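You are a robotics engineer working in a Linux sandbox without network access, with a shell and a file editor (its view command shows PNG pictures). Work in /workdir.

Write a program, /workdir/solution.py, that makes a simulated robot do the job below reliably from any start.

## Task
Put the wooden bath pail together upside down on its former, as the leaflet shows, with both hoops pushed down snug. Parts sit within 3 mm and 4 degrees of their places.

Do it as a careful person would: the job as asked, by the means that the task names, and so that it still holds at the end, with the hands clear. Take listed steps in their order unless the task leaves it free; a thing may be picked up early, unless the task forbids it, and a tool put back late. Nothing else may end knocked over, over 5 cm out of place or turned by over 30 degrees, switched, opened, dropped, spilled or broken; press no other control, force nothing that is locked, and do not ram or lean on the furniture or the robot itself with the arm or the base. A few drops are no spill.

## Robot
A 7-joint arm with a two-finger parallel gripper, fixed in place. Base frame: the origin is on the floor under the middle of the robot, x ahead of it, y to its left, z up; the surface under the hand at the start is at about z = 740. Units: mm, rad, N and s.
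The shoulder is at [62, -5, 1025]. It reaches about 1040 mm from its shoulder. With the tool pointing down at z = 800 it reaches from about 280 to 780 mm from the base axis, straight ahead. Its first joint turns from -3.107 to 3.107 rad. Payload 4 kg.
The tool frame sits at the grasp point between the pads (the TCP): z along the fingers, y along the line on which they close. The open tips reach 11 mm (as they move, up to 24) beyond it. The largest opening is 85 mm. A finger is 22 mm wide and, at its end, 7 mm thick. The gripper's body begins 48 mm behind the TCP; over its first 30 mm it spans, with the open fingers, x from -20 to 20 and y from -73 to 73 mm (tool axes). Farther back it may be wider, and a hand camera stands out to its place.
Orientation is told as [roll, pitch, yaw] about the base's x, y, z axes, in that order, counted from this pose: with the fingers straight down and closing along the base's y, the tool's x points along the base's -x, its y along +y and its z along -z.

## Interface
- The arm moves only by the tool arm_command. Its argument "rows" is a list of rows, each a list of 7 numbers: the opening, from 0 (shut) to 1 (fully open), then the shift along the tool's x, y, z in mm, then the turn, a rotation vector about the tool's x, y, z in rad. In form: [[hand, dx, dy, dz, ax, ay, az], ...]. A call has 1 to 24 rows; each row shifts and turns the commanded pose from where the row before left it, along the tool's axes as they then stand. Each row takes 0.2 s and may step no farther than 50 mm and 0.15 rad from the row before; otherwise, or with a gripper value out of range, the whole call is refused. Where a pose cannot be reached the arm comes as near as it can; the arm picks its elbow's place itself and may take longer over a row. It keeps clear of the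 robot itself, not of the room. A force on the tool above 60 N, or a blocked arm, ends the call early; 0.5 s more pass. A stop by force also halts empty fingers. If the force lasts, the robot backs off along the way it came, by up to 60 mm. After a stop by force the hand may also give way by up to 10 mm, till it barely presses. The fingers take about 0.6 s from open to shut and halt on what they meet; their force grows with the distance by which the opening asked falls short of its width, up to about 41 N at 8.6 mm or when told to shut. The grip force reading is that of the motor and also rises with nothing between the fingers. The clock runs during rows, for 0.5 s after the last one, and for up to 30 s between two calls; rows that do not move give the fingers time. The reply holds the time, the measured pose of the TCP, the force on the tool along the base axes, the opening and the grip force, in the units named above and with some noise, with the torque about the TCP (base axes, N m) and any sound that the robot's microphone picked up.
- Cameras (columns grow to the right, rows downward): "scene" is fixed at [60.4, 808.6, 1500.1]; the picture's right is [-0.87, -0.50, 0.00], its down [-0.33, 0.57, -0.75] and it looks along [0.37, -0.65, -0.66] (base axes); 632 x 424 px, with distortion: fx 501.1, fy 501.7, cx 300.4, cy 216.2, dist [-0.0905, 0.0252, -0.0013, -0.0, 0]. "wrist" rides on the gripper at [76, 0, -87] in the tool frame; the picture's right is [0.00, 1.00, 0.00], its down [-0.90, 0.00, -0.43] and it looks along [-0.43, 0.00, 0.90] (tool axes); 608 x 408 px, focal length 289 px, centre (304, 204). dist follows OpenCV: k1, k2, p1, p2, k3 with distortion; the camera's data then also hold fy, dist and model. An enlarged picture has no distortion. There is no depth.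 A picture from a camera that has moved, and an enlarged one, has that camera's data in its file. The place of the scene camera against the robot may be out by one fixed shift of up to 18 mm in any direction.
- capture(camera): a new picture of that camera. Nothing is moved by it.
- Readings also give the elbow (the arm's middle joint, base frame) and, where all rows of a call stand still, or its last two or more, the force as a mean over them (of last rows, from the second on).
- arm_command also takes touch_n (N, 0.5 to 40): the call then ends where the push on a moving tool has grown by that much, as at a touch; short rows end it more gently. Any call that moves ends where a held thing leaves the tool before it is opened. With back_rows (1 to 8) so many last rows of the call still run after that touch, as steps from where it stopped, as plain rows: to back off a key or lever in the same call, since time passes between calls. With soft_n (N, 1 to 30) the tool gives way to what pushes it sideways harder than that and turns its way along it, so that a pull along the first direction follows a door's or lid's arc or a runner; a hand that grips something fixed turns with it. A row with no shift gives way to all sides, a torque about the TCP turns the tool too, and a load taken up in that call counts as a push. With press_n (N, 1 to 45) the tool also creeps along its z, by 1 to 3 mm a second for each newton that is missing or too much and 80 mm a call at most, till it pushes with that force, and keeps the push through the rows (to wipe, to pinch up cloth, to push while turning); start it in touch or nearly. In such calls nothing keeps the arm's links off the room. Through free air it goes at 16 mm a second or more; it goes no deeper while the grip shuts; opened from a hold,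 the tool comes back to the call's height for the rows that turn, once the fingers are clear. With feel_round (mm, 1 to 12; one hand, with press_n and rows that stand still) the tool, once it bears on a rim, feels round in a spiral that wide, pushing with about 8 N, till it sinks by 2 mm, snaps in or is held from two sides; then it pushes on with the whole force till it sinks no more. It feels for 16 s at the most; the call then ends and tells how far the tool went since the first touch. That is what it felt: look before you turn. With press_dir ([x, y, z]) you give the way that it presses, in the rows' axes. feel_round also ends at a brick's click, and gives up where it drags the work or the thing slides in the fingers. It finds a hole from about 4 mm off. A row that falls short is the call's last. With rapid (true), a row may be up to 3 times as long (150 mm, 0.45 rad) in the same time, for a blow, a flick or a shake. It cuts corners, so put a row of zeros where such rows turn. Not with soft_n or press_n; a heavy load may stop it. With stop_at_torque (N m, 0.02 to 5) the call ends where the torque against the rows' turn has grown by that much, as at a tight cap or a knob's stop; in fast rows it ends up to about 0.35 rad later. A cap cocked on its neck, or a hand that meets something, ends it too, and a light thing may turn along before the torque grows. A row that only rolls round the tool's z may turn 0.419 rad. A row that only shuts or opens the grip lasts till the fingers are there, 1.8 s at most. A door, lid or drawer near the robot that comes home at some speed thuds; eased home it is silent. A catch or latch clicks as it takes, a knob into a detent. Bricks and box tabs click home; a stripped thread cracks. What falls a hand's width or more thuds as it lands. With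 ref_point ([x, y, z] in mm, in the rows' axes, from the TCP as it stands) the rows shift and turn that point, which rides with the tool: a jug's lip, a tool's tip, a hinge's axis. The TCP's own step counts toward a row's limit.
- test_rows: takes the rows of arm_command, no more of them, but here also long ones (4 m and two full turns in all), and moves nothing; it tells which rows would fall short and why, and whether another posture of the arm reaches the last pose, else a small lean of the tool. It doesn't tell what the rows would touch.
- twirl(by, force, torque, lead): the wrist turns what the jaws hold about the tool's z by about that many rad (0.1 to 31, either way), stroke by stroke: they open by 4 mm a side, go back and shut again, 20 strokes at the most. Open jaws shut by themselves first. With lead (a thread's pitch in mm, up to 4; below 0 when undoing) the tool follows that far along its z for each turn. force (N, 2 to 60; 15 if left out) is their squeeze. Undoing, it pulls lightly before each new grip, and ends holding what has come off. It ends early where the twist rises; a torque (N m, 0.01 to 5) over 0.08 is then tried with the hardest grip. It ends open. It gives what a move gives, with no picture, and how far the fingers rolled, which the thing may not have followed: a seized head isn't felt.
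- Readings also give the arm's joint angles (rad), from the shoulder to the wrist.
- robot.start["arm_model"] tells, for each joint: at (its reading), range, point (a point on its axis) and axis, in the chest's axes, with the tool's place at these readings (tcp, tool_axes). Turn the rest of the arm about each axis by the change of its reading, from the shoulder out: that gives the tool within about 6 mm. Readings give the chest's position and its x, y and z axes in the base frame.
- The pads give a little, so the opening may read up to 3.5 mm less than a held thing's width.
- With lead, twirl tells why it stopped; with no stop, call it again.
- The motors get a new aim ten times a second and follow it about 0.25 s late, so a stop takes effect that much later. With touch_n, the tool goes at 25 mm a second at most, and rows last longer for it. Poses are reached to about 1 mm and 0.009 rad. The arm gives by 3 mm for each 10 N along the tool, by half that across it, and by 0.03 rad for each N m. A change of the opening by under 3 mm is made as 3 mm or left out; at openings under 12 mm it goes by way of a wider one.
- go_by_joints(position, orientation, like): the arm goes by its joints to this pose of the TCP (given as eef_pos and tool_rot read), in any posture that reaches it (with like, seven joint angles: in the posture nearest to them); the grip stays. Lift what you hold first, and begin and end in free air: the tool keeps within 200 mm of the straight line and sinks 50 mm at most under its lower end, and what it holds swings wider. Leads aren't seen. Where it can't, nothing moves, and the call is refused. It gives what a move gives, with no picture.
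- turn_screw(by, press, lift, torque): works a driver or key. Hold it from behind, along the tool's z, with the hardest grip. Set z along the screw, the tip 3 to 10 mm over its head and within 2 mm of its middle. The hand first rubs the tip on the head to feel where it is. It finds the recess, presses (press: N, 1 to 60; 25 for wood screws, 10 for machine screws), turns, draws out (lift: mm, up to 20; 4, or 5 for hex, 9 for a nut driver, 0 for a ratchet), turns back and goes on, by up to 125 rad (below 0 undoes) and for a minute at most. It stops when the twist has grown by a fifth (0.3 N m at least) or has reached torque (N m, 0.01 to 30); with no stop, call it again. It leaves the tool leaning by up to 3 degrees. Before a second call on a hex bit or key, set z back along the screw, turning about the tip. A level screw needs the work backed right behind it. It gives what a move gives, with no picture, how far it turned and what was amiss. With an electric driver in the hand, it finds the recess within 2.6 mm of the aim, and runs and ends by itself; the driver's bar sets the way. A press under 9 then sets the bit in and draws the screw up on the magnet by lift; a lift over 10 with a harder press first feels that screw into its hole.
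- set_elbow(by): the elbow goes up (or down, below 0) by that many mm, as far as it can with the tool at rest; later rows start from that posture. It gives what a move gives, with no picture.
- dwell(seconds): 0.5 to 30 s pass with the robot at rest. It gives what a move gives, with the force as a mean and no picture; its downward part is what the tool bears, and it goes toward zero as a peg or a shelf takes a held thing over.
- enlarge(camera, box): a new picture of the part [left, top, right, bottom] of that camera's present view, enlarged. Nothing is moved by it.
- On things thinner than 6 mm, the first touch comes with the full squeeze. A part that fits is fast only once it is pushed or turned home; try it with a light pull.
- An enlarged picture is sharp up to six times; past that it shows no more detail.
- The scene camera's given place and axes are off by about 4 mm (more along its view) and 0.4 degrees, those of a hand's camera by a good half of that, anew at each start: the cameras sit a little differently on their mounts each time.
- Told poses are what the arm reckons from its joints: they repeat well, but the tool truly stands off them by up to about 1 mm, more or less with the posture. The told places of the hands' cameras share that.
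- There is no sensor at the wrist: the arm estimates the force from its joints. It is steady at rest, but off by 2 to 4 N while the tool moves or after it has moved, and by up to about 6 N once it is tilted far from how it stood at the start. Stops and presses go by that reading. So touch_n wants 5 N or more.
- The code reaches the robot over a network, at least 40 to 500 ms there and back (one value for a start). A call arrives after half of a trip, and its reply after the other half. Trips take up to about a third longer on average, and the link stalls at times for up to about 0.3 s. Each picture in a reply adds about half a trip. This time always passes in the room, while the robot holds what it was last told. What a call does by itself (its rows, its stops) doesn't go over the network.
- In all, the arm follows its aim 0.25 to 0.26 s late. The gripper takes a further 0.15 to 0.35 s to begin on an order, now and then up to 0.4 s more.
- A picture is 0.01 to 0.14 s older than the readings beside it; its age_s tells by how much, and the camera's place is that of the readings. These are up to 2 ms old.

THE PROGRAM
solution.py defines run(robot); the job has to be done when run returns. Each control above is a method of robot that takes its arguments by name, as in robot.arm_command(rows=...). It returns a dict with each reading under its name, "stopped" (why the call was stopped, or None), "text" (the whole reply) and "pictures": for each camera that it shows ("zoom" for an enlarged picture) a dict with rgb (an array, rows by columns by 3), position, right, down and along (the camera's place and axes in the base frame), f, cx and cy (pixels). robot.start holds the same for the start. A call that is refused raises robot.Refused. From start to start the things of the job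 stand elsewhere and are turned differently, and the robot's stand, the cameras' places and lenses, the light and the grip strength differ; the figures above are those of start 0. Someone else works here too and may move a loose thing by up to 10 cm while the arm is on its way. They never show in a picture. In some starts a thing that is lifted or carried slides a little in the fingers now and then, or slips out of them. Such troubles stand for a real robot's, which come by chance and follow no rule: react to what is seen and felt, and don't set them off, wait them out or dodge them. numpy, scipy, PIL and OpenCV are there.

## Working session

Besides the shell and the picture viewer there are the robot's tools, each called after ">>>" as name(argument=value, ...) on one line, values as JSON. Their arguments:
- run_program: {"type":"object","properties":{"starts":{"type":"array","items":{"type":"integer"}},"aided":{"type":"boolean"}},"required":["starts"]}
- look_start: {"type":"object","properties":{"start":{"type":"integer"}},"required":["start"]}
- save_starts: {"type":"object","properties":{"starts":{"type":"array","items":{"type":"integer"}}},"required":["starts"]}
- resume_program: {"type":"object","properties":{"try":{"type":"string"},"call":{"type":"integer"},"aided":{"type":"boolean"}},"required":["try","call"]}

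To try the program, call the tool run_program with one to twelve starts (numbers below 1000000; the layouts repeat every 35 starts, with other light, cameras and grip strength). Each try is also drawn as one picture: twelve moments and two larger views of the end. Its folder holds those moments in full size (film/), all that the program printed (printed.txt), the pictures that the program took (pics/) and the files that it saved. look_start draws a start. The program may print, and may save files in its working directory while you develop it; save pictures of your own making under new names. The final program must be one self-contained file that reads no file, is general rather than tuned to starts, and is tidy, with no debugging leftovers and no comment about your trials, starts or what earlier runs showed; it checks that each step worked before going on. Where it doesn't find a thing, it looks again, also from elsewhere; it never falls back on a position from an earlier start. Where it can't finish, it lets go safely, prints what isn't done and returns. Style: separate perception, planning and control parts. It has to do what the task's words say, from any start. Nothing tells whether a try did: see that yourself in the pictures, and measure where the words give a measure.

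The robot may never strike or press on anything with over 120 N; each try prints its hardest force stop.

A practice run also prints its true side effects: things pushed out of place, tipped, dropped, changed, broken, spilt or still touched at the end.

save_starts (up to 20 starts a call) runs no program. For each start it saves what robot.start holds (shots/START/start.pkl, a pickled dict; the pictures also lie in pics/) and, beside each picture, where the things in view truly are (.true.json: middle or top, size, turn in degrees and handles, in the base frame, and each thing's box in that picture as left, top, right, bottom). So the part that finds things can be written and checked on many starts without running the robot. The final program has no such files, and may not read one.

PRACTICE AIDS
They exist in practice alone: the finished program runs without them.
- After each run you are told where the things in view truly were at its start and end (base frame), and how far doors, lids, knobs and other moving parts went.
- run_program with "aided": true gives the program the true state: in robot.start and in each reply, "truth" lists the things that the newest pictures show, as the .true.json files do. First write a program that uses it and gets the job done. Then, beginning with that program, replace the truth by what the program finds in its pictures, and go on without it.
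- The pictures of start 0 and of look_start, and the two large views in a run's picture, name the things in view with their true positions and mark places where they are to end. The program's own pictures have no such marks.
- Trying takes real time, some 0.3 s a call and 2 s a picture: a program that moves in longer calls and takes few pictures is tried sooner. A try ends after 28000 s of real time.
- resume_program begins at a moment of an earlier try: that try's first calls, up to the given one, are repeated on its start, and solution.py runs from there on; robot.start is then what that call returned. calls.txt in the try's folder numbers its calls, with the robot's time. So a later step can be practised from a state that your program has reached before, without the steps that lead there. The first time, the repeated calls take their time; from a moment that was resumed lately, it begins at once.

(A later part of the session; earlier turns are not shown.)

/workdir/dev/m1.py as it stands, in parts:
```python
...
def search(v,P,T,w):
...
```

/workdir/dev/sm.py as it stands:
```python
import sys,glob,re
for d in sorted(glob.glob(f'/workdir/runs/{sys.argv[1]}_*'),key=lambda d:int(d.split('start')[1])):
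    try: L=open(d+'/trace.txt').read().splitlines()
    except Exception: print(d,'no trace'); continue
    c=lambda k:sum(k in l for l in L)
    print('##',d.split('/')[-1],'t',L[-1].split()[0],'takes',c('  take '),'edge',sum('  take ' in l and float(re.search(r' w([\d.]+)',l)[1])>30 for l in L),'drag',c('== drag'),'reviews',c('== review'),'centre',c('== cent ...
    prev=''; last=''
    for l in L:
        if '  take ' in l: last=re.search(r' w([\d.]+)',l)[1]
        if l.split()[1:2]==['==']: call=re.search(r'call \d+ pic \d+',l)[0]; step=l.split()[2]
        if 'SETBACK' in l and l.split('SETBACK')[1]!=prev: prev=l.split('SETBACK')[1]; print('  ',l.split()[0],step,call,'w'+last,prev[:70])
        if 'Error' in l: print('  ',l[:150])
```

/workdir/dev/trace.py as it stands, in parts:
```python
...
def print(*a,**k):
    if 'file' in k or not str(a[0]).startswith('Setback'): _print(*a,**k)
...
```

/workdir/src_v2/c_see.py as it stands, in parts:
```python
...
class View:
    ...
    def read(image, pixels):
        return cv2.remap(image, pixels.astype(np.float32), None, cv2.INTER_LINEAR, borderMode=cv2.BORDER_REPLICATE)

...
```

>>> run_program(starts=[1,2,4,5,8,16,19,20,21,29], aided=true)

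```text
start 1: the program ran to its end; ended at 872 s after 429 calls; force stops 0; side effects: none; picture: runs/022_start1/film.png
truly, at the start (base frame, mm): pail former middle [509.0, 164.0, 789.0], turned -91.0 degrees; pail bottom middle [462.0, -75.0, 791.0], turned -98.0 degrees; pail stave middle [369.0, 586.0, 796.0], turned 180.0 degrees; pail stave middle [516.0, 563.0, 752.0], turned -178.0 degrees; pail stave middle [369.0, 460.0, 796.0], turned 180.0 degrees; pail stave middle [369.0, 397.0, 796.0], turned 180.0 degrees; pail stave middle [369.0, 334.0, 796.0], turned 180.0 degrees; pail stave middle [429.0, 586.0, 796.0], turned 180.0 degrees; pail stave middle [429.0, 523.0, 796.0], turned 180.0 degrees; pail stave middle [429.0, 460.0, 796.0], turned 180.0 degrees; pail stave middle [429.0, 397.0, 796.0], turned 180.0 degrees; pail stave middle [429.0, 334.0, 796.0], turned 180.0 degrees; thin copper hoop middle [571.0, 420.0, 752.0], turned -90.0 degrees; broad copper hoop middle [657.0, -215.0, 756.0], turned 27.0 degrees; stave rack middle [505.0, 460.0, 758.0], turned -90.0 degrees
truly, at the end (base frame, mm): pail former middle [509.0, 164.0, 789.0], turned -91.0 degrees; pail bottom middle [509.0, 164.0, 843.0], turned -87.0 degrees; pail stave middle [434.0, 140.0, 808.0], turned -162.0 degrees; pail stave middle [463.0, 100.0, 808.0], turned -126.0 degrees; pail stave middle [509.0, 242.0, 808.0], turned 90.0 degrees; pail stave middle [584.0, 188.0, 808.0], turned 18.0 degrees; pail stave middle [556.0, 100.0, 808.0], turned -54.0 degrees; pail stave middle [434.0, 188.0, 808.0], turned 162.0 degrees; pail stave middle [463.0, 227.0, 808.0], turned 126.0 degrees; pail stave middle [555.0, 227.0, 808.0], turned 54.0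 degrees; pail stave middle [584.0, 140.0, 808.0], turned -18.0 degrees; pail stave middle [509.0, 85.0, 808.0], turned -90.0 degrees; thin copper hoop middle [509.0, 164.0, 784.0], turned -160.0 degrees; broad copper hoop middle [509.0, 164.0, 832.0], turned 85.0 degrees; hoop board middle [540.0, -132.0, 763.0], turned -98.0 degrees; stave rack middle [505.0, 460.0, 758.0], turned -90.0 degrees
The pail is together.
t 872 calls 429 pics 115 cpu 32

start 2: the program ran to its end; ended at 769 s after 443 calls; force stops 0; side effects: none; picture: runs/022_start2/film.png
truly, at the start (base frame, mm): pail former middle [469.0, 17.0, 789.0], turned -96.0 degrees; pail bottom middle [481.0, -232.0, 791.0], turned -87.0 degrees; pail stave middle [412.0, 444.0, 796.0], turned -176.0 degrees; pail stave middle [416.0, 381.0, 796.0], turned -176.0 degrees; pail stave middle [420.0, 318.0, 796.0], turned -176.0 degrees; pail stave middle [424.0, 255.0, 796.0], turned -176.0 degrees; pail stave middle [428.0, 193.0, 796.0], turned -176.0 degrees; pail stave middle [472.0, 448.0, 796.0], turned -176.0 degrees; pail stave middle [476.0, 385.0, 796.0], turned -176.0 degrees; pail stave middle [552.0, 416.0, 752.0], turned 31.0 degrees; pail stave middle [484.0, 259.0, 796.0], turned -176.0 degrees; pail stave middle [488.0, 196.0, 796.0], turned -176.0 degrees; thin copper hoop middle [624.0, 291.0, 752.0], turned -86.0 degrees; broad copper hoop middle [667.0, -328.0, 756.0], turned 142.0 degrees; stave rack middle [556.0, 327.0, 758.0], turned -86.0 degrees
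truly, at the end (base frame, mm): pail former middle [469.0, 17.0, 789.0], turned -96.0 degrees; pail bottom middle [469.0, 17.0, 843.0], turned -67.0 degrees; pail stave middle [394.0, -7.0, 808.0], turned -162.0 degrees; pail stave middle [423.0, 81.0, 808.0], turned 126.0 degrees; pail stave middle [515.0, 80.0, 808.0], turned 54.0 degrees; pail stave middle [544.0, 41.0, 808.0], turned 18.0 degrees; pail stave middle [515.0, -47.0, 808.0], turned -54.0 degrees; pail stave middle [394.0, 41.0, 808.0], turned 162.0 degrees; pail stave middle [469.0, 95.0, 808.0], turned 90.0 degrees; pail stave middle [423.0, -47.0, 808.0], turned -126.0 degrees; pail stave middle [544.0, -8.0, 808.0], turned -18.0 degrees; pail stave middle [469.0, -62.0, 808.0], turned -90.0 degrees; thin copper hoop middle [469.0, 17.0, 780.0], turned -166.0 degrees; broad copper hoop middle [469.0, 17.0, 831.0], turned -148.0 degrees; hoop board middle [568.0, -273.0, 763.0], turned -87.0 degrees; stave rack middle [556.0, 327.0, 758.0], turned -86.0 degrees
The pail is together.
t 769 calls 443 pics 120 cpu 30

start 4: the program ran to its end; ended at 817 s after 450 calls; force stops 0; side effects: none; picture: runs/022_start4/film.png
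truly, at the start (base frame, mm): pail former middle [614.0, 114.0, 789.0], turned -97.0 degrees; pail bottom middle [531.0, -140.0, 791.0], turned -90.0 degrees; pail stave middle [473.0, 550.0, 796.0], turned 178.0 degrees; pail stave middle [471.0, 487.0, 796.0], turned 178.0 degrees; pail stave middle [469.0, 424.0, 796.0], turned 178.0 degrees; pail stave middle [467.0, 361.0, 796.0], turned 178.0 degrees; pail stave middle [465.0, 298.0, 796.0], turned 178.0 degrees; pail stave middle [532.0, 548.0, 796.0], turned 178.0 degrees; pail stave middle [606.0, 517.0, 752.0], turned -110.0 degrees; pail stave middle [529.0, 422.0, 796.0], turned 178.0 degrees; pail stave middle [527.0, 359.0, 796.0], turned 178.0 degrees; pail stave middle [525.0, 297.0, 796.0], turned 178.0 degrees; thin copper hoop middle [670.0, 378.0, 752.0], turned -92.0 degrees; broad copper hoop middle [718.0, -207.0, 756.0], turned 126.0 degrees; hoop board middle [615.0, -185.0, 763.0], turned -90.0 degrees
truly, at the end (base frame, mm): pail former middle [614.0, 114.0, 789.0], turned -97.0 degrees; pail bottom middle [614.0, 114.0, 843.0], turned 70.0 degrees; pail stave middle [540.0, 90.0, 808.0], turned -162.0 degrees; pail stave middle [568.0, 177.0, 808.0], turned 126.0 degrees; pail stave middle [614.0, 192.0, 808.0], turned 90.0 degrees; pail stave middle [689.0, 138.0, 808.0], turned 18.0 degrees; pail stave middle [660.0, 50.0, 808.0], turned -54.0 degrees; pail stave middle [540.0, 138.0, 808.0], turned 162.0 degrees; pail stave middle [568.0, 50.0, 808.0], turned -126.0 degrees; pail stave middle [661.0, 177.0, 808.0], turned 54.0 degrees; pail stave middle [689.0, 89.0, 808.0], turned -18.0 degrees; pail stave middle [614.0, 35.0, 808.0], turned -90.0 degrees; thin copper hoop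 middle [614.0, 114.0, 780.0], turned -173.0 degrees; broad copper hoop middle [614.0, 114.0, 829.0], turned -163.0 degrees; hoop board middle [615.0, -185.0, 763.0], turned -90.0 degrees; stave rack middle [605.0, 420.0, 758.0], turned -92.0 degrees
The pail is together.
t 817 calls 450 pics 124 cpu 36

start 5: the program ran to its end; ended at 1850 s after 970 calls; force stops 0; side effects: pail stave2 on the floor; picture: runs/022_start5/film.png
truly, at the start (base frame, mm): pail former middle [566.0, -4.0, 789.0], turned -91.0 degrees; pail bottom middle [485.0, -218.0, 791.0], turned -91.0 degrees; pail stave middle [419.0, 436.0, 796.0], turned -180.0 degrees; pail stave middle [419.0, 373.0, 796.0], turned -180.0 degrees; pail stave middle [419.0, 310.0, 796.0], turned -180.0 degrees; pail stave middle [419.0, 247.0, 796.0], turned -180.0 degrees; pail stave middle [419.0, 184.0, 796.0], turned -180.0 degrees; pail stave middle [564.0, 434.0, 762.0], turned 114.0 degrees; pail stave middle [479.0, 373.0, 796.0], turned -180.0 degrees; pail stave middle [479.0, 310.0, 796.0], turned -180.0 degrees; pail stave middle [544.0, 402.0, 752.0], turned -119.0 degrees; pail stave middle [582.0, 187.0, 763.0], turned -112.0 degrees; thin copper hoop middle [621.0, 270.0, 752.0], turned -90.0 degrees; broad copper hoop middle [662.0, -364.0, 756.0], turned 16.0 degrees; hoop board middle [570.0, -265.0, 763.0], turned -91.0 degrees
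truly, at the end (base frame, mm): pail former middle [566.0, -4.0, 789.0], turned -91.0 degrees; pail bottom middle [566.0, -4.0, 843.0], turned -91.0 degrees; pail stave middle [612.0, 60.0, 808.0], turned 54.0 degrees; pail stave middle [641.0, 21.0, 808.0], turned 18.0 degrees; pail stave middle [612.0, -68.0, 808.0], turned -54.0 degrees; pail stave middle [565.0, -83.0, 808.0], turned -91.0 degrees; pail stave middle [520.0, 60.0, 808.0], turned 126.0 degrees; pail stave middle [491.0, 21.0, 808.0], turned 162.0 degrees; pail stave middle [641.0, -28.0, 808.0], turned -18.0 degrees; pail stave middle [491.0, -30.0, 808.0], turned -161.0 degrees; pail stave middle [566.0, 75.0, 808.0], turned 90.0 degrees; thin copper hoop middle [566.0, -4.0, 784.0], turned -132.0 degrees; broad copper hoop middle [566.0, -4.0, 832.0], turned 96.0 degrees; stave rack middle [554.0, 310.0, 758.0], turned -90.0 degrees; hoop board middle [570.0, -265.0, 763.0], turned -91.0 degrees; bath pail leaflet middle [908.0, 73.0, 873.0], turned -95.0 degrees
The pail is together.
t 1850 calls 970 pics 344 cpu 199

start 8: the program ran to its end; ended at 798 s after 414 calls; force stops 0; side effects: none; picture: runs/022_start8/film.png
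truly, at the start (base frame, mm): pail former middle [535.0, 98.0, 789.0], turned -2.0 degrees; pail bottom middle [470.0, -120.0, 791.0], turned -90.0 degrees; pail stave middle [417.0, 539.0, 796.0], turned -177.0 degrees; pail stave middle [421.0, 476.0, 796.0], turned -177.0 degrees; pail stave middle [425.0, 413.0, 796.0], turned -177.0 degrees; pail stave middle [429.0, 350.0, 796.0], turned -177.0 degrees; pail stave middle [432.0, 287.0, 796.0], turned -177.0 degrees; pail stave middle [477.0, 543.0, 796.0], turned -177.0 degrees; pail stave middle [481.0, 480.0, 796.0], turned -177.0 degrees; pail stave middle [547.0, 521.0, 752.0], turned -11.0 degrees; pail stave middle [489.0, 354.0, 796.0], turned -177.0 degrees; pail stave middle [492.0, 291.0, 796.0], turned -177.0 degrees; thin copper hoop middle [629.0, 385.0, 752.0], turned -87.0 degrees; broad copper hoop middle [650.0, -257.0, 756.0], turned 119.0 degrees; stave rack middle [561.0, 421.0, 758.0], turned -87.0 degrees
truly, at the end (base frame, mm): pail former middle [535.0, 98.0, 789.0], turned -2.0 degrees; pail bottom middle [535.0, 98.0, 843.0], turned -70.0 degrees; pail stave middle [460.0, 75.0, 808.0], turned -162.0 degrees; pail stave middle [489.0, 162.0, 808.0], turned 126.0 degrees; pail stave middle [582.0, 161.0, 808.0], turned 53.0 degrees; pail stave middle [610.0, 122.0, 808.0], turned 17.0 degrees; pail stave middle [580.0, 34.0, 808.0], turned -55.0 degrees; pail stave middle [460.0, 123.0, 808.0], turned 162.0 degrees; pail stave middle [536.0, 177.0, 809.0], turned 89.0 degrees; pail stave middle [488.0, 35.0, 808.0], turned -127.0 degrees; pail stave middle [609.0, 73.0, 808.0], turned -19.0 degrees; pail stave middle [534.0, 20.0, 808.0], turned -90.0 degrees; thin copper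 hoop middle [535.0, 98.0, 782.0], turned -93.0 degrees; broad copper hoop middle [535.0, 98.0, 831.0], turned -130.0 degrees; hoop board middle [555.0, -165.0, 763.0], turned -90.0 degrees; stave rack middle [561.0, 421.0, 758.0], turned -87.0 degrees
The pail is together.
t 798 calls 414 pics 113 cpu 31

start 16: the program ran to its end; ended at 738 s after 408 calls; force stops 0; side effects: none; picture: runs/022_start16/film.png
truly, at the start (base frame, mm): pail former middle [670.0, 15.0, 789.0], turned -84.0 degrees; pail bottom middle [568.0, -220.0, 791.0], turned -95.0 degrees; pail stave middle [510.0, 435.0, 796.0], turned 180.0 degrees; pail stave middle [509.0, 372.0, 796.0], turned 180.0 degrees; pail stave middle [659.0, 469.0, 749.0], turned 128.0 degrees; pail stave middle [508.0, 246.0, 796.0], turned 180.0 degrees; pail stave middle [508.0, 183.0, 796.0], turned 180.0 degrees; pail stave middle [570.0, 435.0, 796.0], turned 180.0 degrees; pail stave middle [569.0, 372.0, 796.0], turned 180.0 degrees; pail stave middle [569.0, 309.0, 796.0], turned 180.0 degrees; pail stave middle [568.0, 246.0, 796.0], turned 180.0 degrees; pail stave middle [568.0, 183.0, 796.0], turned 180.0 degrees; thin copper hoop middle [732.0, 354.0, 752.0], turned 89.0 degrees; broad copper hoop middle [750.0, -357.0, 756.0], turned -13.0 degrees; hoop board middle [649.0, -272.0, 763.0], turned -95.0 degrees
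truly, at the end (base frame, mm): pail former middle [670.0, 15.0, 789.0], turned -84.0 degrees; pail bottom middle [670.0, 15.0, 843.0], turned -64.0 degrees; pail stave middle [595.0, 40.0, 808.0], turned 162.0 degrees; pail stave middle [670.0, 94.0, 809.0], turned 90.0 degrees; pail stave middle [595.0, -9.0, 808.0], turned -162.0 degrees; pail stave middle [744.0, -9.0, 808.0], turned -18.0 degrees; pail stave middle [716.0, -48.0, 808.0], turned -54.0 degrees; pail stave middle [624.0, 79.0, 809.0], turned 126.0 degrees; pail stave middle [716.0, 79.0, 808.0], turned 54.0 degrees; pail stave middle [744.0, 39.0, 808.0], turned 18.0 degrees; pail stave middle [623.0, -48.0, 808.0], turned -126.0 degrees; pail stave middle [669.0, -63.0, 808.0], turned -90.0 degrees; thin copper hoop middle [670.0, 15.0, 780.0], turned 107.0 degrees; broad copper hoop middle [670.0, 15.0, 831.0], turned -23.0 degrees; stave rack middle [645.0, 308.0, 758.0], turned -90.0 degrees; hoop board middle [649.0, -272.0, 763.0], turned -95.0 degrees
The pail is together.
t 738 calls 408 pics 109 cpu 35

start 19: the program ran to its end; ended at 1931 s after 1030 calls; force stops 0; side effects: none; picture: runs/022_start19/film.png
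truly, at the start (base frame, mm): pail former middle [669.0, 52.0, 789.0], turned -92.0 degrees; pail bottom middle [578.0, -190.0, 791.0], turned -84.0 degrees; pail stave middle [509.0, 487.0, 796.0], turned -176.0 degrees; pail stave middle [513.0, 424.0, 796.0], turned -176.0 degrees; pail stave middle [639.0, 455.0, 752.0], turned 124.0 degrees; pail stave middle [521.0, 298.0, 796.0], turned -176.0 degrees; pail stave middle [525.0, 235.0, 796.0], turned -176.0 degrees; pail stave middle [569.0, 491.0, 796.0], turned -176.0 degrees; pail stave middle [573.0, 428.0, 796.0], turned -176.0 degrees; pail stave middle [577.0, 365.0, 796.0], turned -176.0 degrees; pail stave middle [581.0, 302.0, 796.0], turned -176.0 degrees; pail stave middle [585.0, 239.0, 796.0], turned -176.0 degrees; thin copper hoop middle [787.0, 404.0, 752.0], turned 1.0 degrees; broad copper hoop middle [722.0, -202.0, 756.0], turned 25.0 degrees; stave rack middle [653.0, 370.0, 758.0], turned -86.0 degrees
truly, at the end (base frame, mm): pail former middle [669.0, 52.0, 789.0], turned -92.0 degrees; pail bottom middle [669.0, 52.0, 843.0], turned -44.0 degrees; pail stave middle [624.0, 116.0, 808.0], turned 125.0 degrees; pail stave middle [594.0, 77.0, 808.0], turned 162.0 degrees; pail stave middle [535.0, 413.0, 795.0], turned -1.0 degrees; pail stave middle [745.0, 76.0, 808.0], turned 17.0 degrees; pail stave middle [715.0, -13.0, 808.0], turned -55.0 degrees; pail stave middle [671.0, 132.0, 808.0], turned 92.0 degrees; pail stave middle [589.0, 372.0, 770.0], turned 176.0 degrees; pail stave middle [717.0, 116.0, 808.0], turned 53.0 degrees; pail stave middle [745.0, 26.0, 808.0], turned -18.0 degrees; pail stave middle [668.0, -27.0, 808.0], turned -91.0 degrees; thin copper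 hoop middle [800.0, 412.0, 752.0], turned -1.0 degrees; broad copper hoop middle [722.0, -202.0, 756.0], turned 25.0 degrees; stave rack middle [665.0, 383.0, 758.0], turned -88.0 degrees
Not done: finding the parts and what comes after.
t 1931 calls 1030 pics 349 cpu 163

start 20: the program ran to its end; ended at 940 s after 517 calls; force stops 0; side effects: none; picture: runs/022_start20/film.png
truly, at the start (base frame, mm): pail former middle [613.0, 62.0, 789.0], turned -81.0 degrees; pail bottom middle [544.0, -229.0, 791.0], turned -84.0 degrees; pail stave middle [612.0, 440.0, 752.0], turned 90.0 degrees; pail stave middle [493.0, 426.0, 796.0], turned 179.0 degrees; pail stave middle [492.0, 363.0, 796.0], turned 179.0 degrees; pail stave middle [491.0, 300.0, 796.0], turned 179.0 degrees; pail stave middle [434.0, 139.0, 746.0], turned 88.0 degrees; pail stave middle [590.0, 529.0, 768.0], turned 23.0 degrees; pail stave middle [553.0, 425.0, 796.0], turned 179.0 degrees; pail stave middle [552.0, 362.0, 796.0], turned 179.0 degrees; pail stave middle [551.0, 299.0, 796.0], turned 179.0 degrees; pail stave middle [551.0, 236.0, 796.0], turned 179.0 degrees; thin copper hoop middle [694.0, 320.0, 752.0], turned -91.0 degrees; broad copper hoop middle [696.0, -249.0, 756.0], turned 171.0 degrees
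truly, at the end (base frame, mm): pail former middle [613.0, 62.0, 789.0], turned -81.0 degrees; pail bottom middle [613.0, 62.0, 843.0], turned -55.0 degrees; pail stave middle [538.0, 37.0, 808.0], turned -162.0 degrees; pail stave middle [613.0, 141.0, 808.0], turned 90.0 degrees; pail stave middle [687.0, 87.0, 808.0], turned 18.0 degrees; pail stave middle [659.0, -1.0, 808.0], turned -54.0 degrees; pail stave middle [567.0, 126.0, 808.0], turned 126.0 degrees; pail stave middle [538.0, 87.0, 808.0], turned 162.0 degrees; pail stave middle [659.0, 126.0, 808.0], turned 54.0 degrees; pail stave middle [687.0, 38.0, 808.0], turned -18.0 degrees; pail stave middle [613.0, -16.0, 808.0], turned -90.0 degrees; pail stave middle [567.0, -2.0, 808.0], turned -126.0 degrees; thin copper hoop middle [613.0, 62.0, 783.0], turned -81.0 degrees; broad copper hoop middle [613.0, 62.0, 832.0], turned -119.0 degrees; hoop board middle [633.0, -265.0, 763.0], turned -84.0 degrees; bath pail leaflet middle [974.0, 90.0, 873.0], turned -79.0 degrees
The pail is together.
t 940 calls 517 pics 142 cpu 49

start 21: the program ran to its end; ended at 1020 s after 503 calls; force stops 0; side effects: none; picture: runs/022_start21/film.png
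truly, at the start (base frame, mm): pail former middle [624.0, -40.0, 789.0], turned -94.0 degrees; pail bottom middle [508.0, -278.0, 791.0], turned -90.0 degrees; pail stave middle [474.0, 385.0, 796.0], turned -177.0 degrees; pail stave middle [478.0, 322.0, 796.0], turned -177.0 degrees; pail stave middle [482.0, 259.0, 796.0], turned -177.0 degrees; pail stave middle [485.0, 196.0, 796.0], turned -177.0 degrees; pail stave middle [441.0, 90.0, 756.0], turned -92.0 degrees; pail stave middle [534.0, 388.0, 796.0], turned -177.0 degrees; pail stave middle [613.0, 372.0, 752.0], turned 81.0 degrees; pail stave middle [541.0, 262.0, 796.0], turned -177.0 degrees; pail stave middle [545.0, 200.0, 796.0], turned -177.0 degrees; pail stave middle [549.0, 137.0, 796.0], turned -177.0 degrees; thin copper hoop middle [686.0, 230.0, 752.0], turned -87.0 degrees; broad copper hoop middle [704.0, -305.0, 756.0], turned 89.0 degrees; stave rack middle [617.0, 267.0, 758.0], turned -87.0 degrees
truly, at the end (base frame, mm): pail former middle [624.0, -40.0, 789.0], turned -94.0 degrees; pail bottom middle [624.0, -40.0, 843.0], turned -70.0 degrees; pail stave middle [549.0, -16.0, 808.0], turned 162.0 degrees; pail stave middle [624.0, 39.0, 808.0], turned 90.0 degrees; pail stave middle [670.0, 24.0, 808.0], turned 54.0 degrees; pail stave middle [699.0, -64.0, 808.0], turned -18.0 degrees; pail stave middle [578.0, -103.0, 808.0], turned -126.0 degrees; pail stave middle [578.0, 24.0, 808.0], turned 126.0 degrees; pail stave middle [549.0, -64.0, 808.0], turned -162.0 degrees; pail stave middle [699.0, -15.0, 808.0], turned 18.0 degrees; pail stave middle [670.0, -103.0, 808.0], turned -54.0 degrees; pail stave middle [624.0, -118.0, 808.0], turned -90.0 degrees; thin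 copper hoop middle [624.0, -40.0, 782.0], turned -106.0 degrees; broad copper hoop middle [624.0, -40.0, 831.0], turned 139.0 degrees; stave rack middle [618.0, 267.0, 758.0], turned -87.0 degrees; hoop board middle [593.0, -323.0, 763.0], turned -90.0 degrees
The pail is together.
t 1020 calls 503 pics 135 cpu 43

start 29: the program ran to its end; ended at 3273 s after 1703 calls; force stops 0; side effects: none; picture: runs/022_start29/film.png
truly, at the start (base frame, mm): pail former middle [570.0, 165.0, 789.0], turned -90.0 degrees; pail bottom middle [457.0, -103.0, 791.0], turned -94.0 degrees; pail stave middle [524.0, 613.0, 752.0], turned -79.0 degrees; pail stave middle [405.0, 535.0, 796.0], turned -179.0 degrees; pail stave middle [406.0, 472.0, 796.0], turned -179.0 degrees; pail stave middle [611.0, 410.0, 762.0], turned 35.0 degrees; pail stave middle [408.0, 346.0, 796.0], turned -179.0 degrees; pail stave middle [464.0, 599.0, 796.0], turned -179.0 degrees; pail stave middle [527.0, 525.0, 757.0], turned 62.0 degrees; pail stave middle [466.0, 473.0, 796.0], turned -179.0 degrees; pail stave middle [467.0, 410.0, 796.0], turned -179.0 degrees; pail stave middle [513.0, 345.0, 752.0], turned 85.0 degrees; thin copper hoop middle [676.0, 439.0, 752.0], turned 90.0 degrees; broad copper hoop middle [681.0, -131.0, 756.0], turned 97.0 degrees; stave rack middle [542.0, 474.0, 758.0], turned -89.0 degrees
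truly, at the end (base frame, mm): pail former middle [570.0, 165.0, 789.0], turned -90.0 degrees; pail bottom middle [571.0, 164.0, 843.0], turned -84.0 degrees; pail stave middle [526.0, 614.0, 752.0], turned -77.0 degrees; pail stave middle [645.0, 192.0, 811.0], turned 23.0 degrees; pail stave middle [646.0, 139.0, 808.0], turned -17.0 degrees; pail stave middle [614.0, 411.0, 761.0], turned 35.0 degrees; pail stave middle [570.0, 86.0, 808.0], turned -90.0 degrees; pail stave middle [370.0, 590.0, 756.0], turned -166.0 degrees; pail stave middle [527.0, 524.0, 757.0], turned 63.0 degrees; pail stave middle [406.0, 471.0, 796.0], turned -177.0 degrees; pail stave middle [617.0, 100.0, 808.0], turned -55.0 degrees; pail stave middle [514.0, 345.0, 752.0], turned 85.0 degrees; thin copper hoop middle [677.0, 439.0, 752.0], turned 90.0 degrees; broad copper hoop middle [681.0, -131.0, 756.0], turned 97.0 degrees; stave rack middle [543.0, 474.0, 758.0], turned -89.0 degrees
Not done: the staves and what comes after.
t 3273 calls 1703 pics 420 cpu 232
```

```bash
cd /workdir; python3 dev/sm.py 022 | cut -c1-130
```

```text
## 022_start1 t 869 takes 15 edge 2 drag 0 reviews 5 centre 3 joints 0
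## 022_start2 t 766 takes 15 edge 2 drag 0 reviews 5 centre 3 joints 0
## 022_start4 t 814 takes 16 edge 3 drag 0 reviews 7 centre 2 joints 1
   493 move_stave call 274 pic 75 w52.0  the stave slipped out of the fingers
## 022_start5 t 1848 takes 23 edge 8 drag 0 reviews 52 centre 1 joints 0
   230 move_stave call 126 pic 38 w9.3  the stave slipped out of the fingers
   1166 overview call 603 pic 196 w9.3  a stave is not found
## 022_start8 t 795 takes 14 edge 1 drag 0 reviews 4 centre 1 joints 0
## 022_start16 t 735 takes 15 edge 2 drag 0 reviews 5 centre 1 joints 2
## 022_start19 t 1928 takes 38 edge 26 drag 2 reviews 70 centre 1 joints 0
   370 move_stave call 198 pic 60 w9.3  the stave slipped out of the fingers
   592 move_stave call 322 pic 97 w52.0  the jaws missed the stave
   1315 set_stave_down call 712 pic 231 w50.7  something is in the way
   1334 set_stave_down call 725 pic 235 w50.7  the stave slipped out of the fingers
   1391 review call 751 pic 246 w50.7  a stave is not found
   1446 set_stave_down call 777 pic 256 w52.0  the stave slipped out of the fingers
   1610 move_stave call 861 pic 285 w52.0  the stave is not where it was
   1669 move_stave call 885 pic 296 w52.0  the jaws missed the stave
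   1875 move_stave call 997 pic 339 w52.0  the stave is not where it was
   1928 set_stave_down call 1018 pic 347 w50.7  the stave slipped out of the fingers
## 022_start20 t 937 takes 18 edge 5 drag 0 reviews 13 centre 1 joints 0
   548 set_stave_down call 301 pic 85 w51.1  the stave is not seen in the fingers
   573 set_stave_down call 311 pic 89 w51.1  the stave slipped out of the fingers
## 022_start21 t 1017 takes 19 edge 6 drag 0 reviews 11 centre 1 joints 0
   654 move_stave call 318 pic 86 w50.5  the jaws missed the stave
## 022_start29 t 3268 takes 78 edge 73 drag 0 reviews 76 centre 1 joints 0
   980 move_stave call 528 pic 135 w52.0  the stave slipped out of the fingers
```

```bash
cd /workdir && cat > dev/tr.sh <<'E'
#!/bin/bash
# tr.sh run t0 t1 [width] : compact trace
awk -v a=$2 -v b=$3 '$1>=a && $1<=b' /workdir/runs/$1/trace.txt | grep -v "set_elbow\|  former d" | sed -E 's/ +/ /g; s/\[ /[/g; s/ \]/]/g; s/\. / /g; s/\.\]/]/g; s/ cpu[0-9]+//; s/stave\[/[/' | cut -c1-${4:-125}
E
chmod +x dev/tr.sh; dev/tr.sh 022_start5 200 330; echo; dev/tr.sh 022_start5 330 2000 | grep -v "ease\|confirm\|holding\|== review\|== move\|== set" | awk '{k=$2$3$4$5; if(k!=p)print; p=k}' | grep -v " put .* r[0-9]" | head -70
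```

```text
201 holding 9.2 9.2
201 == set_stave_down call 113 pic 35
207 inhand [648.9 -30.9 934.2] t0.9 s0.87 r86.9 y-18 |e[-0.1 -0.9 0.2] t1 y-18 d [0.2 -0.3 1.4] [0.1 -0 -0.1]
213 ease True [-0.1 0 -0.5] F [0.5 1.1 0.5]
214 ease True [-0.5 0.6 -0.1] F [0.8 0.2 0.6]
215 ease True [-0.5 0.5 -0.6] F [-0.2 -0.5 1.3]
215 put [641 -28.6 808] t0.6 s0.87 r78.8 y-18 |e[29 39.4 0] t0 y-54
219 put [640.9 -27.7 808] t0.3 s0.80 r78.3 y-18 |e[-0.1 0.3 -0] t0 y-18
219 == move_stave call 126 pic 38
223 confirm [418.6 310.2 796] t0.4 s0.78 y-180 |e[-0.4 0.2 0] t0 y-180 d [-0.5 -0 -0]
223 take open30 w9.3 cost0.2 z [-9 0 -100] at [-4.3 0 64.4]
226 ease True [0.2 0.4 0.6] F [0.1 0 0.1]
228 STOP 132 arm_command stopped in row 8: the held thing left the tool; the commanded pose is [423.9, 310.1, 958.8] [0.4, -0
230 SETBACK the stave slipped out of the fingers
230 == recover call 132 pic 39
231 == review call 133 pic 39
243 put [479 373 795.8] t0.1 s0.75 y-180 |e[0 0 -0.2] t0 y180
243 put [418.9 373 795.9] t0.3 s0.82 y-180 |e[-0.1 -0 -0.1] t0 y180
243 put [418.9 435.7 795.9] t0.3 s0.77 y-180 |e[-0.1 -0.3 -0.1] t0 y180
243 == search_staves call 139 pic 42
243 == overview call 139 pic 42
258 == move_stave call 148 pic 46
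267 confirm [478.8 373.1 795.8] t0.2 s0.75 y-180 |e[-0.2 0.1 -0.2] t0 y180 d [-0.2 0 -0]
267 take open30 w9.3 cost0.3 z [-9 0 -100] at [-4.3 0 64.4]
270 ease True [0.7 0.4 0.3] F [-0.3 -0.3 0.3]
274 holding 9.2 9.2
274 == set_stave_down call 154 pic 47
274 STOP 155 arm_command stopped in row 24: the held thing left the tool; the commanded pose is [646.7, 22.7, 999.8] [-0.5, -
279 SETBACK the stave slipped out of the fingers
279 == recover call 155 pic 47
280 == review call 156 pic 47
291 put [612 -68 808] t0.2 s0.83 r78.4 y-54 |e[0 0 0] t0 y-54
291 put [641.6 -27.7 808.1] t0.2 s0.78 r79.1 y-19 |e[0.6 0.3 0.1] t0 y-18
291 found [714.6 90.7 746.4] t95.0 s0.74 y-103 hollow |e[0.6 -0.3 0.4] t95 y-108
291 == search_staves call 162 pic 50
291 == overview call 162 pic 50
308 found [386 482.3 801.3] t26.1 s0.49 y2 hollow |e[-33 46.3 5.3] t0 y180
308 == review call 170 pic 54
323 put [419.1 436 795.9] t0.0 s0.80 y180 |e[0.1 0 -0.1] t0 y180
323 == move_stave call 177 pic 57
328 confirm [418.7 373.1 795.9] t0.3 s0.82 y-180 |e[-0.3 0.1 -0.1] t0 y180 d [-0.2 0.2 -0]
328 take open30 w9.3 cost0.1 z [-9 0 -100] at [-4.3 0 64.4]

342 inhand [650.5 24.3 937.2] t1.2 s0.77 r89.2 y19 |e[0.5 0.3 -0.8] t1 y18 d [-0.5 -0.8 1.4] [0.2 0.4 -0.4]
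355 == search_staves call 197 pic 61
355 == overview call 197 pic 61
373 take open30 w9.3 cost0.1 z [-9 0 -100] at [-4.3 0 64.4]
385 inhand [615.2 69.1 934.8] t1.0 s0.77 r87.5 y55 |e[0.2 1.1 -1.2] t1 y55 d [-1.5 -0.2 0.7] [-0.2 0.3 -0.8]
397 == search_staves call 223 pic 69
397 == overview call 223 pic 69
424 put [582.3 187.3 762.6] t72.7 s0.94 y-112 up |e[0.3 0.3 -0.4] t73 y-112
429 take open63 w52.0 cost0.3 z [1 -21 -98] at [11 0 11.2]
442 inhand [413.6 415.5 886.8] t1.5 s0.84 y180 |e[0.6 0.5 -0.2] t1 y180 d [0.4 -0.3 0.6] [-0.1 -0.1 -0]
450 put [417.8 415.4 796.7] t1.8 s0.84 y180 |e[4.8 0.4 -90.3] t1 y180
464 put [420.6 415.4 795.8] t1.5 s0.76 y-180 |e[0.6 0.4 -0.2] t2 y180
464 == search_staves call 258 pic 81
464 == overview call 258 pic 81
488 take open30 w9.3 cost0.3 z [-11 0 -99] at [-4.3 0 64.4]
498 inhand [566.1 83.7 935.7] t0.6 s0.81 r87.4 y90 |e[0.1 -0.3 -0.3] t1 y90 d [0.6 -0.8 0.6] [0.1 0 -0]
510 == search_staves call 285 pic 89
510 == overview call 285 pic 89
539 put [564 434.7 762.3] t83.8 s0.87 y113 up |e[0 -0.3 0.3] t84 y113
539 put [544.5 402.8 752.1] t94.9 s0.74 y-116 hollow |e[0.5 0.8 0.1] t95 y-119
546 take open64 w52.6 cost1.9 z [-27 8 -96] at [12.5 0 -2]
559 inhand [473.5 435.8 885.3] t2.0 s0.89 y-179 |e[0.5 0.8 -0.7] t2 y-179 d [-1.4 -1.2 0.9] [0.7 -0.3 -1.7]
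565 inhand [600.8 278.8 827.3] t85.1 s0.86 y61 up |e[0.8 0.8 -0.7] t85 y64 d [0 0.5 0.1] [0 -0.1 0]
571 put [601 278.8 757] t85.1 s0.86 y61 up |e[1 0.8 -71] t85 y64
583 put [600.4 279.1 752] t85.0 s0.89 y63 up |e[0.4 0.1 -0] t85 y59
583 == search_staves call 320 pic 102
583 == overview call 320 pic 102
607 take open63 w52.0 cost0.3 z [21 35 -91] at [15.9 -0 13.9]
612 STOP 334 arm_command stopped in row 9: the held thing left the tool; the commanded pose is [595.4, 267.0, 909.0] [0.1, 0.
615 SETBACK the stave slipped out of the fingers
615 == recover call 334 pic 107
625 found [601.2 267.8 751.9] t85.0 s0.90 y71 up |e[0.2 -0.2 -0.1] t85 y71
625 == search_staves call 341 pic 110
625 == overview call 341 pic 110
658 put [601.3 267.6 751.9] t85.2 s0.87 y71 up |e[0.3 -0.4 -0.1] t85 y71
667 take open63 w52.0 cost0.3 z [13 39 -91] at [16.1 -0 14]
679 inhand [414.2 310.2 887.7] t1.9 s0.85 y-180 |e[1.2 -0.8 0.7] t2 y180 d [-1.4 -0.3 1] [-0.3 0.2 -0.1]
687 put [417.9 311.2 797.4] t1.9 s0.85 y180 |e[4.9 0.2 -89.6] t2 y180
703 found [420.9 312.1 795.7] t3.4 s0.73 y-180 |e[-0.1 0.1 -0.3] t3 y180
703 == search_staves call 376 pic 122
703 == overview call 376 pic 122
719 found [366.3 467.4 794.7] t13.6 s0.57 y-0 |e[-54.7 155.4 -1.3] t3 y180
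745 take open30 w9.3 cost0.5 z [-15 -0 -99] at [-4.3 0 64.4]
757 inhand [513.8 66.8 936.2] t0.9 s0.83 r87.7 y126 |e[0.8 -0.2 -0.8] t1 y127 d [0.5 -0 0.1] [-0.1 0.1 0]
771 == search_staves call 412 pic 133
771 == overview call 412 pic 133
799 put [714.6 90.9 745.7] t94.9 s0.71 y-103 hollow |e[0.6 -0.1 -0.3] t95 y-108
807 take open63 w52.0 cost1.9 z [1 -0 -100] at [-15.6 -0 4.5]
820 inhand [599.5 280.5 821.3] t94.7 s0.67 y118 hollow |e[-0.5 0.5 -0.7] t95 y113 d [-0.8 0 0.5] [0.1 0.2 -0.2]
830 put [600.4 279.7 751.9] t95.1 s0.67 y-60 hollow |e[0.4 -0.3 -70.1] t95 y113
845 put [600.7 280.8 752] t95.2 s0.75 y-59 hollow |e[-0.3 -0.2 0] t95 y-60
845 == search_staves call 446 pic 145
845 == overview call 446 pic 145
870 take open63 w52.0 cost2.6 z [21 -35 -91] at [-18.7 -0 13]
887 inhand [445 308.8 885.7] t2.3 s0.92 y0 |e[1 -0.2 -0.3] t2 y0 d [0.1 -0.3 1.5] [-0.1 0.2 -0.1]
895 put [438.1 310.2 796.4] t2.0 s0.92 y-0 |e[-5.9 1.2 -89.6] t2 y0
910 put [436.3 311.5 795.9] t0.4 s0.72 y0 |e[0.3 0.5 -0.1] t0 y0
910 == search_staves call 478 pic 154
910 == overview call 478 pic 154
931 take open30 w9.3 cost0.2 z [8 -0 -100] at [-4.3 0 64.4]
945 inhand [482.1 22 936.4] t0.8 s0.82 r87.8 y163 |e[-0.9 -0 -0.6] t1 y163 d [-0.9 -0.4 -0.4] [0 -0.2 -1]
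957 == search_staves call 505 pic 162
957 == overview call 505 pic 162
970 found [451.3 566.5 800.9] t47.9 s0.60 y-101 hollow |e[-93.7 162.5 48.9] t95 y-119
993 put [545.4 404 751.9] t94.7 s0.82 y-115 hollow |e[0.4 0 -0.1] t95 y-119
998 take open63 w52.0 cost1.4 z [1 0 -100] at [-15.2 0 4.5]
1011 inhand [600 280.3 820.7] t95.6 s0.89 y119 hollow |e[0 1.3 -2.3] t95 y119 d [-1 0 2.9] [-0.1 -0.9 0.1]
1022 put [600.6 279 752.7] t95.3 s0.89 y-62 hollow |e[0.6 -0 -70.3] t95 y119
1035 put [600.2 281 752.1] t95.3 s0.80 y-61 hollow |e[0.2 -0 0.1] t95 y-60
1035 == search_staves call 545 pic 177
```

```bash
cd /workdir && cat > dev/slips.py <<'E'
import sys,glob,re,numpy as np
def vec(s): return np.array([float(x) for x in re.findall(r'-?\d+\.?\d*',s)])
for d in sorted(sum([glob.glob(f'/workdir/runs/{r}_*') for r in sys.argv[1:]],[]),key=lambda d:(int(d.split('start')[1]),d)):
    L=open(d+'/trace.txt').read().splitlines(); o=[]; n=0
    for l in L:
        if '  take ' in l: w=float(re.search(r' w([\d.]+)',l)[1]); t0=int(l.split()[0]); n+=1; k='E' if w>30 else 'F' if 9<w<9.5 else 'B' if w==10 else 'H'
        if 'STOP' in l and 'left the tool' in l: o.append(f"#{n}{k}:OUT@{int(l.split()[0])}s+{int(l.split()[0])-t0},z{vec(l.split('pose is')[-1] if 'pose is' in l else l[-70:])[2]:.0f}")
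        if 'inhand' in l and '|e' in l:
            e=vec(re.search(r'\|e\[(.*?)\]',l)[1]); dd=vec(l.split(' d ')[1])
            if k=='F' and (dd[2]+e[2]>3.2 or abs(dd[4])>2.5) or k=='E' and abs(dd[4])>3 or k in 'HB' and (abs(dd[4])>3 or np.abs(dd[:3]).max()>4): o.append(f"#{n}{k}:z{dd[2]+e[2]:.1f},x{dd[0]:.0f},r{dd[4]:.0f}")
    print(d.split('/')[-1],n,*o)
E
python3 dev/slips.py 021 022 | cut -c1-330; grep -n "left the tool" -B1 -A1 runs/022_start5/calls.txt | cut -c1-400 | head
```

```text
021_start0 14 #13H:z0.2,x-0,r4
021_start1 16 #16H:z2.0,x1,r-15
022_start1 15
021_start2 1 #1B:z-5.9,x15,r15
022_start2 15 #11E:z-0.8,x1,r5
021_start3 15
021_start4 0
022_start4 16 #7F:z4.7,x-1,r-1 #12E:OUT@491s+5,z857 #13E:z15.7,x-0,r4 #13E:z9.4,x-4,r-3
021_start5 14 #6F:OUT@252s+5,z916 #12E:z-0.2,x2,r-13
022_start5 23 #5F:OUT@228s+5,z959 #6F:OUT@274s+7,z1000 #12E:OUT@612s+5,z909 #19E:z-0.2,x-1,r5 #19E:z1.5,x-0,r-4 #20F:OUT@1140s+5,z942
021_start6 14
021_start8 12 #6F:z4.8,x1,r-4 #6F:z7.1,x-2,r1
022_start8 14
021_start9 17
021_start10 18 #13E:OUT@514s+5,z815
022_start16 15
022_start19 38 #7F:z5.9,x-23,r-27 #8F:OUT@368s+5,z921 #30E:z-3.5,x3,r-3 #30E:OUT@1333s+38,z854 #31E:z5.9,x-0,r-8 #31E:z12.1,x2,r10 #31E:OUT@1445s+25,z835 #33E:OUT@1542s+17,z824 #38E:z12.3,x3,r14 #38E:OUT@1927s+24,z834
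022_start20 18 #12E:OUT@572s+36,z811
022_start21 19
022_start29 78 #13E:z4.2,x2,r9 #24E:OUT@978s+6,z946 #38E:z0.7,x0,r7 #47E:OUT@1951s+5,z946 #59E:z0.4,x-0,r-7 #74E:OUT@3092s+6,z901
```

```bash
cd /workdir && dev/tr.sh 022_start29 280 700 135 | grep -v "ease\|confirm\|holding\|== move\|== set" | awk '{k=$2$3$4$5; if(k!=p)print; p=k}' | head -64
```

```text
282 inhand [398.7 470.3 885.9] t1.5 s0.83 y-179 |e[-0.3 0.3 -1.1] t2 y-179 d [-0.2 0.4 -3.9] [0.1 -0.7 -0.1]
291 put [406.4 470.4 794.5] t2.3 s0.83 y-179 |e[-59.6 -2.6 -1.5] t0 y-179
295 == review call 164 pic 47
306 put [406 471.1 796.4] t0.3 s0.76 y-179 |e[-0 0.1 0.4] t0 y-179
311 take open63 w52.0 cost0.9 z [75 1 -66] at [9.7 0 13]
321 inhand [401 471.4 886.6] t2.1 s0.78 y-179 |e[1 0.4 -0.4] t2 y-179 d [-1.7 0.3 -2.6] [-0.1 0.2 -0]
330 put [407.4 471.2 795.9] t2.2 s0.78 y-179 |e[-58.6 -1.8 -0.1] t0 y-179
334 == review call 185 pic 52
345 put [406.9 469.9 795.9] t0.5 s0.74 y-179 |e[-0.1 -0.1 -0.1] t0 y-179
349 take open63 w52.0 cost0.9 z [76 0 -65] at [9.7 -0 13]
359 inhand [399.7 469.3 886.3] t1.3 s0.79 y-179 |e[-0.3 0.3 -1.7] t1 y-179 d [1.5 0.6 -3.1] [0.7 -1.2 0.5]
368 put [405.8 470.9 794.6] t2.0 s0.79 y-179 |e[-60.2 -2.1 -1.4] t0 y-179
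372 == review call 206 pic 57
384 put [406.5 471.1 796.3] t0.2 s0.74 y-179 |e[-0.5 0.1 0.3] t0 y-179
390 take open63 w52.0 cost0.9 z [75 1 -66] at [9.7 0 13]
399 inhand [400.2 471.2 886.9] t1.2 s0.79 y-179 |e[1.2 0.2 -0.1] t1 y-179 d [-1.2 0.3 -0.1] [0.2 0.8 -0.1]
407 put [404.9 471.7 796.9] t2.1 s0.79 y-179 |e[-61.1 -1.3 0.9] t0 y-179
411 == review call 228 pic 62
423 found [408 471.3 796.1] t3.6 s0.73 y-179 |e[0 0.3 0.1] t4 y-179
428 take open63 w52.0 cost0.5 z [84 1 -54] at [11 0 11.2]
438 inhand [400.4 471.1 886.2] t0.7 s0.75 y-179 |e[0.4 0.1 -0.8] t1 y-179 d [0.5 0.4 1] [0.3 -1.4 -0.1]
446 put [404.4 471.8 796.7] t2.3 s0.75 y-179 |e[-61.6 -1.2 0.7] t0 y-179
450 == review call 249 pic 67
462 put [406.2 472.8 796.2] t1.8 s0.75 y-177 |e[-0.8 0.8 0.2] t2 y-177
467 take open63 w52.0 cost0.5 z [86 5 -51] at [11 -0 11.2]
477 inhand [400.6 471.8 886.8] t1.2 s0.86 y-179 |e[0.6 0.8 0.8] t2 y-180 d [-0.9 0.2 0.8] [0.1 0.9 -0.1]
485 put [405.1 471.3 796.5] t2.2 s0.86 y-179 |e[-60.9 -1.7 0.5] t0 y-179
489 == review call 270 pic 72
500 found [407.7 470.6 795.7] t2.1 s0.79 y-179 |e[-0.3 0.6 -0.3] t2 y-179
507 take open63 w52.0 cost0.5 z [86 1 -52] at [11 -0 11.2]
517 inhand [400.4 471.1 886.2] t1.1 s0.74 y-179 |e[-0.6 0.1 -0.8] t1 y-179 d [0.5 0.4 0.2] [0.4 -1.1 0.1]
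525 put [405.2 471.6 795.4] t2.3 s0.74 y-179 |e[-60.8 -1.4 -0.6] t0 y-179
529 == review call 291 pic 77
540 put [406.6 471.8 795.7] t0.1 s0.71 y-179 |e[-0.4 0.8 -0.3] t0 y-179
546 take open63 w52.0 cost0.9 z [76 1 -66] at [9.7 -0 13]
555 inhand [402 471.5 881.6] t7.0 s0.80 y-178 |e[1 0.5 0.6] t7 y-179 d [2 0.5 3.6] [-0.2 9.1 -0.6]
563 put [405.7 471.3 796.4] t2.3 s0.80 y-179 |e[-60.3 -1.7 0.4] t0 y-179
568 == review call 312 pic 82
579 found [407.9 470.6 796.1] t2.6 s0.71 y-180 |e[-0.1 0.6 0.1] t3 y-179
585 take open63 w52.0 cost0.5 z [85 1 -52] at [11 0 11.2]
595 inhand [400.6 470.1 886.2] t0.7 s0.81 y-179 |e[-0.4 0.1 -1.8] t1 y-179 d [0.9 0.4 0.7] [0.5 -1.5 0.5]
603 put [405.1 471.4 796.4] t2.2 s0.81 y-179 |e[-60.9 -1.6 0.4] t0 y-179
607 == review call 333 pic 87
619 put [406.4 471.4 796.2] t0.2 s0.73 y-179 |e[0.4 0.4 0.2] t0 y-179
624 take open63 w52.0 cost0.9 z [76 1 -65] at [9.7 0 13]
634 inhand [400.3 471.6 887.4] t1.7 s0.80 y-179 |e[0.3 0.6 0.4] t2 y-179 d [-1.4 0.3 -0.6] [-0.1 0.4 0]
642 put [405.2 471.6 796.2] t2.3 s0.80 y-179 |e[-60.8 -1.4 0.2] t0 y-179
646 == review call 354 pic 92
657 found [407.7 470.9 795.5] t2.9 s0.81 y-179 |e[-0.3 -0.1 -0.5] t3 y-179
664 take open63 w52.0 cost0.5 z [85 1 -53] at [11 -0 11.2]
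673 inhand [399.8 470.8 885.6] t1.1 s0.75 y-179 |e[-0.2 -0.2 -1.4] t1 y-179 d [-0.9 0.5 -0.1] [0.3 -0.9 0.2]
681 put [405.9 471.1 795.7] t2.1 s0.75 y-179 |e[-60.1 -1.9 -0.3] t0 y-179
685 == review call 375 pic 97
697 put [406.8 471 796] t0.1 s0.73 y-179 |e[-0.2 0 0] t0 y-179
```

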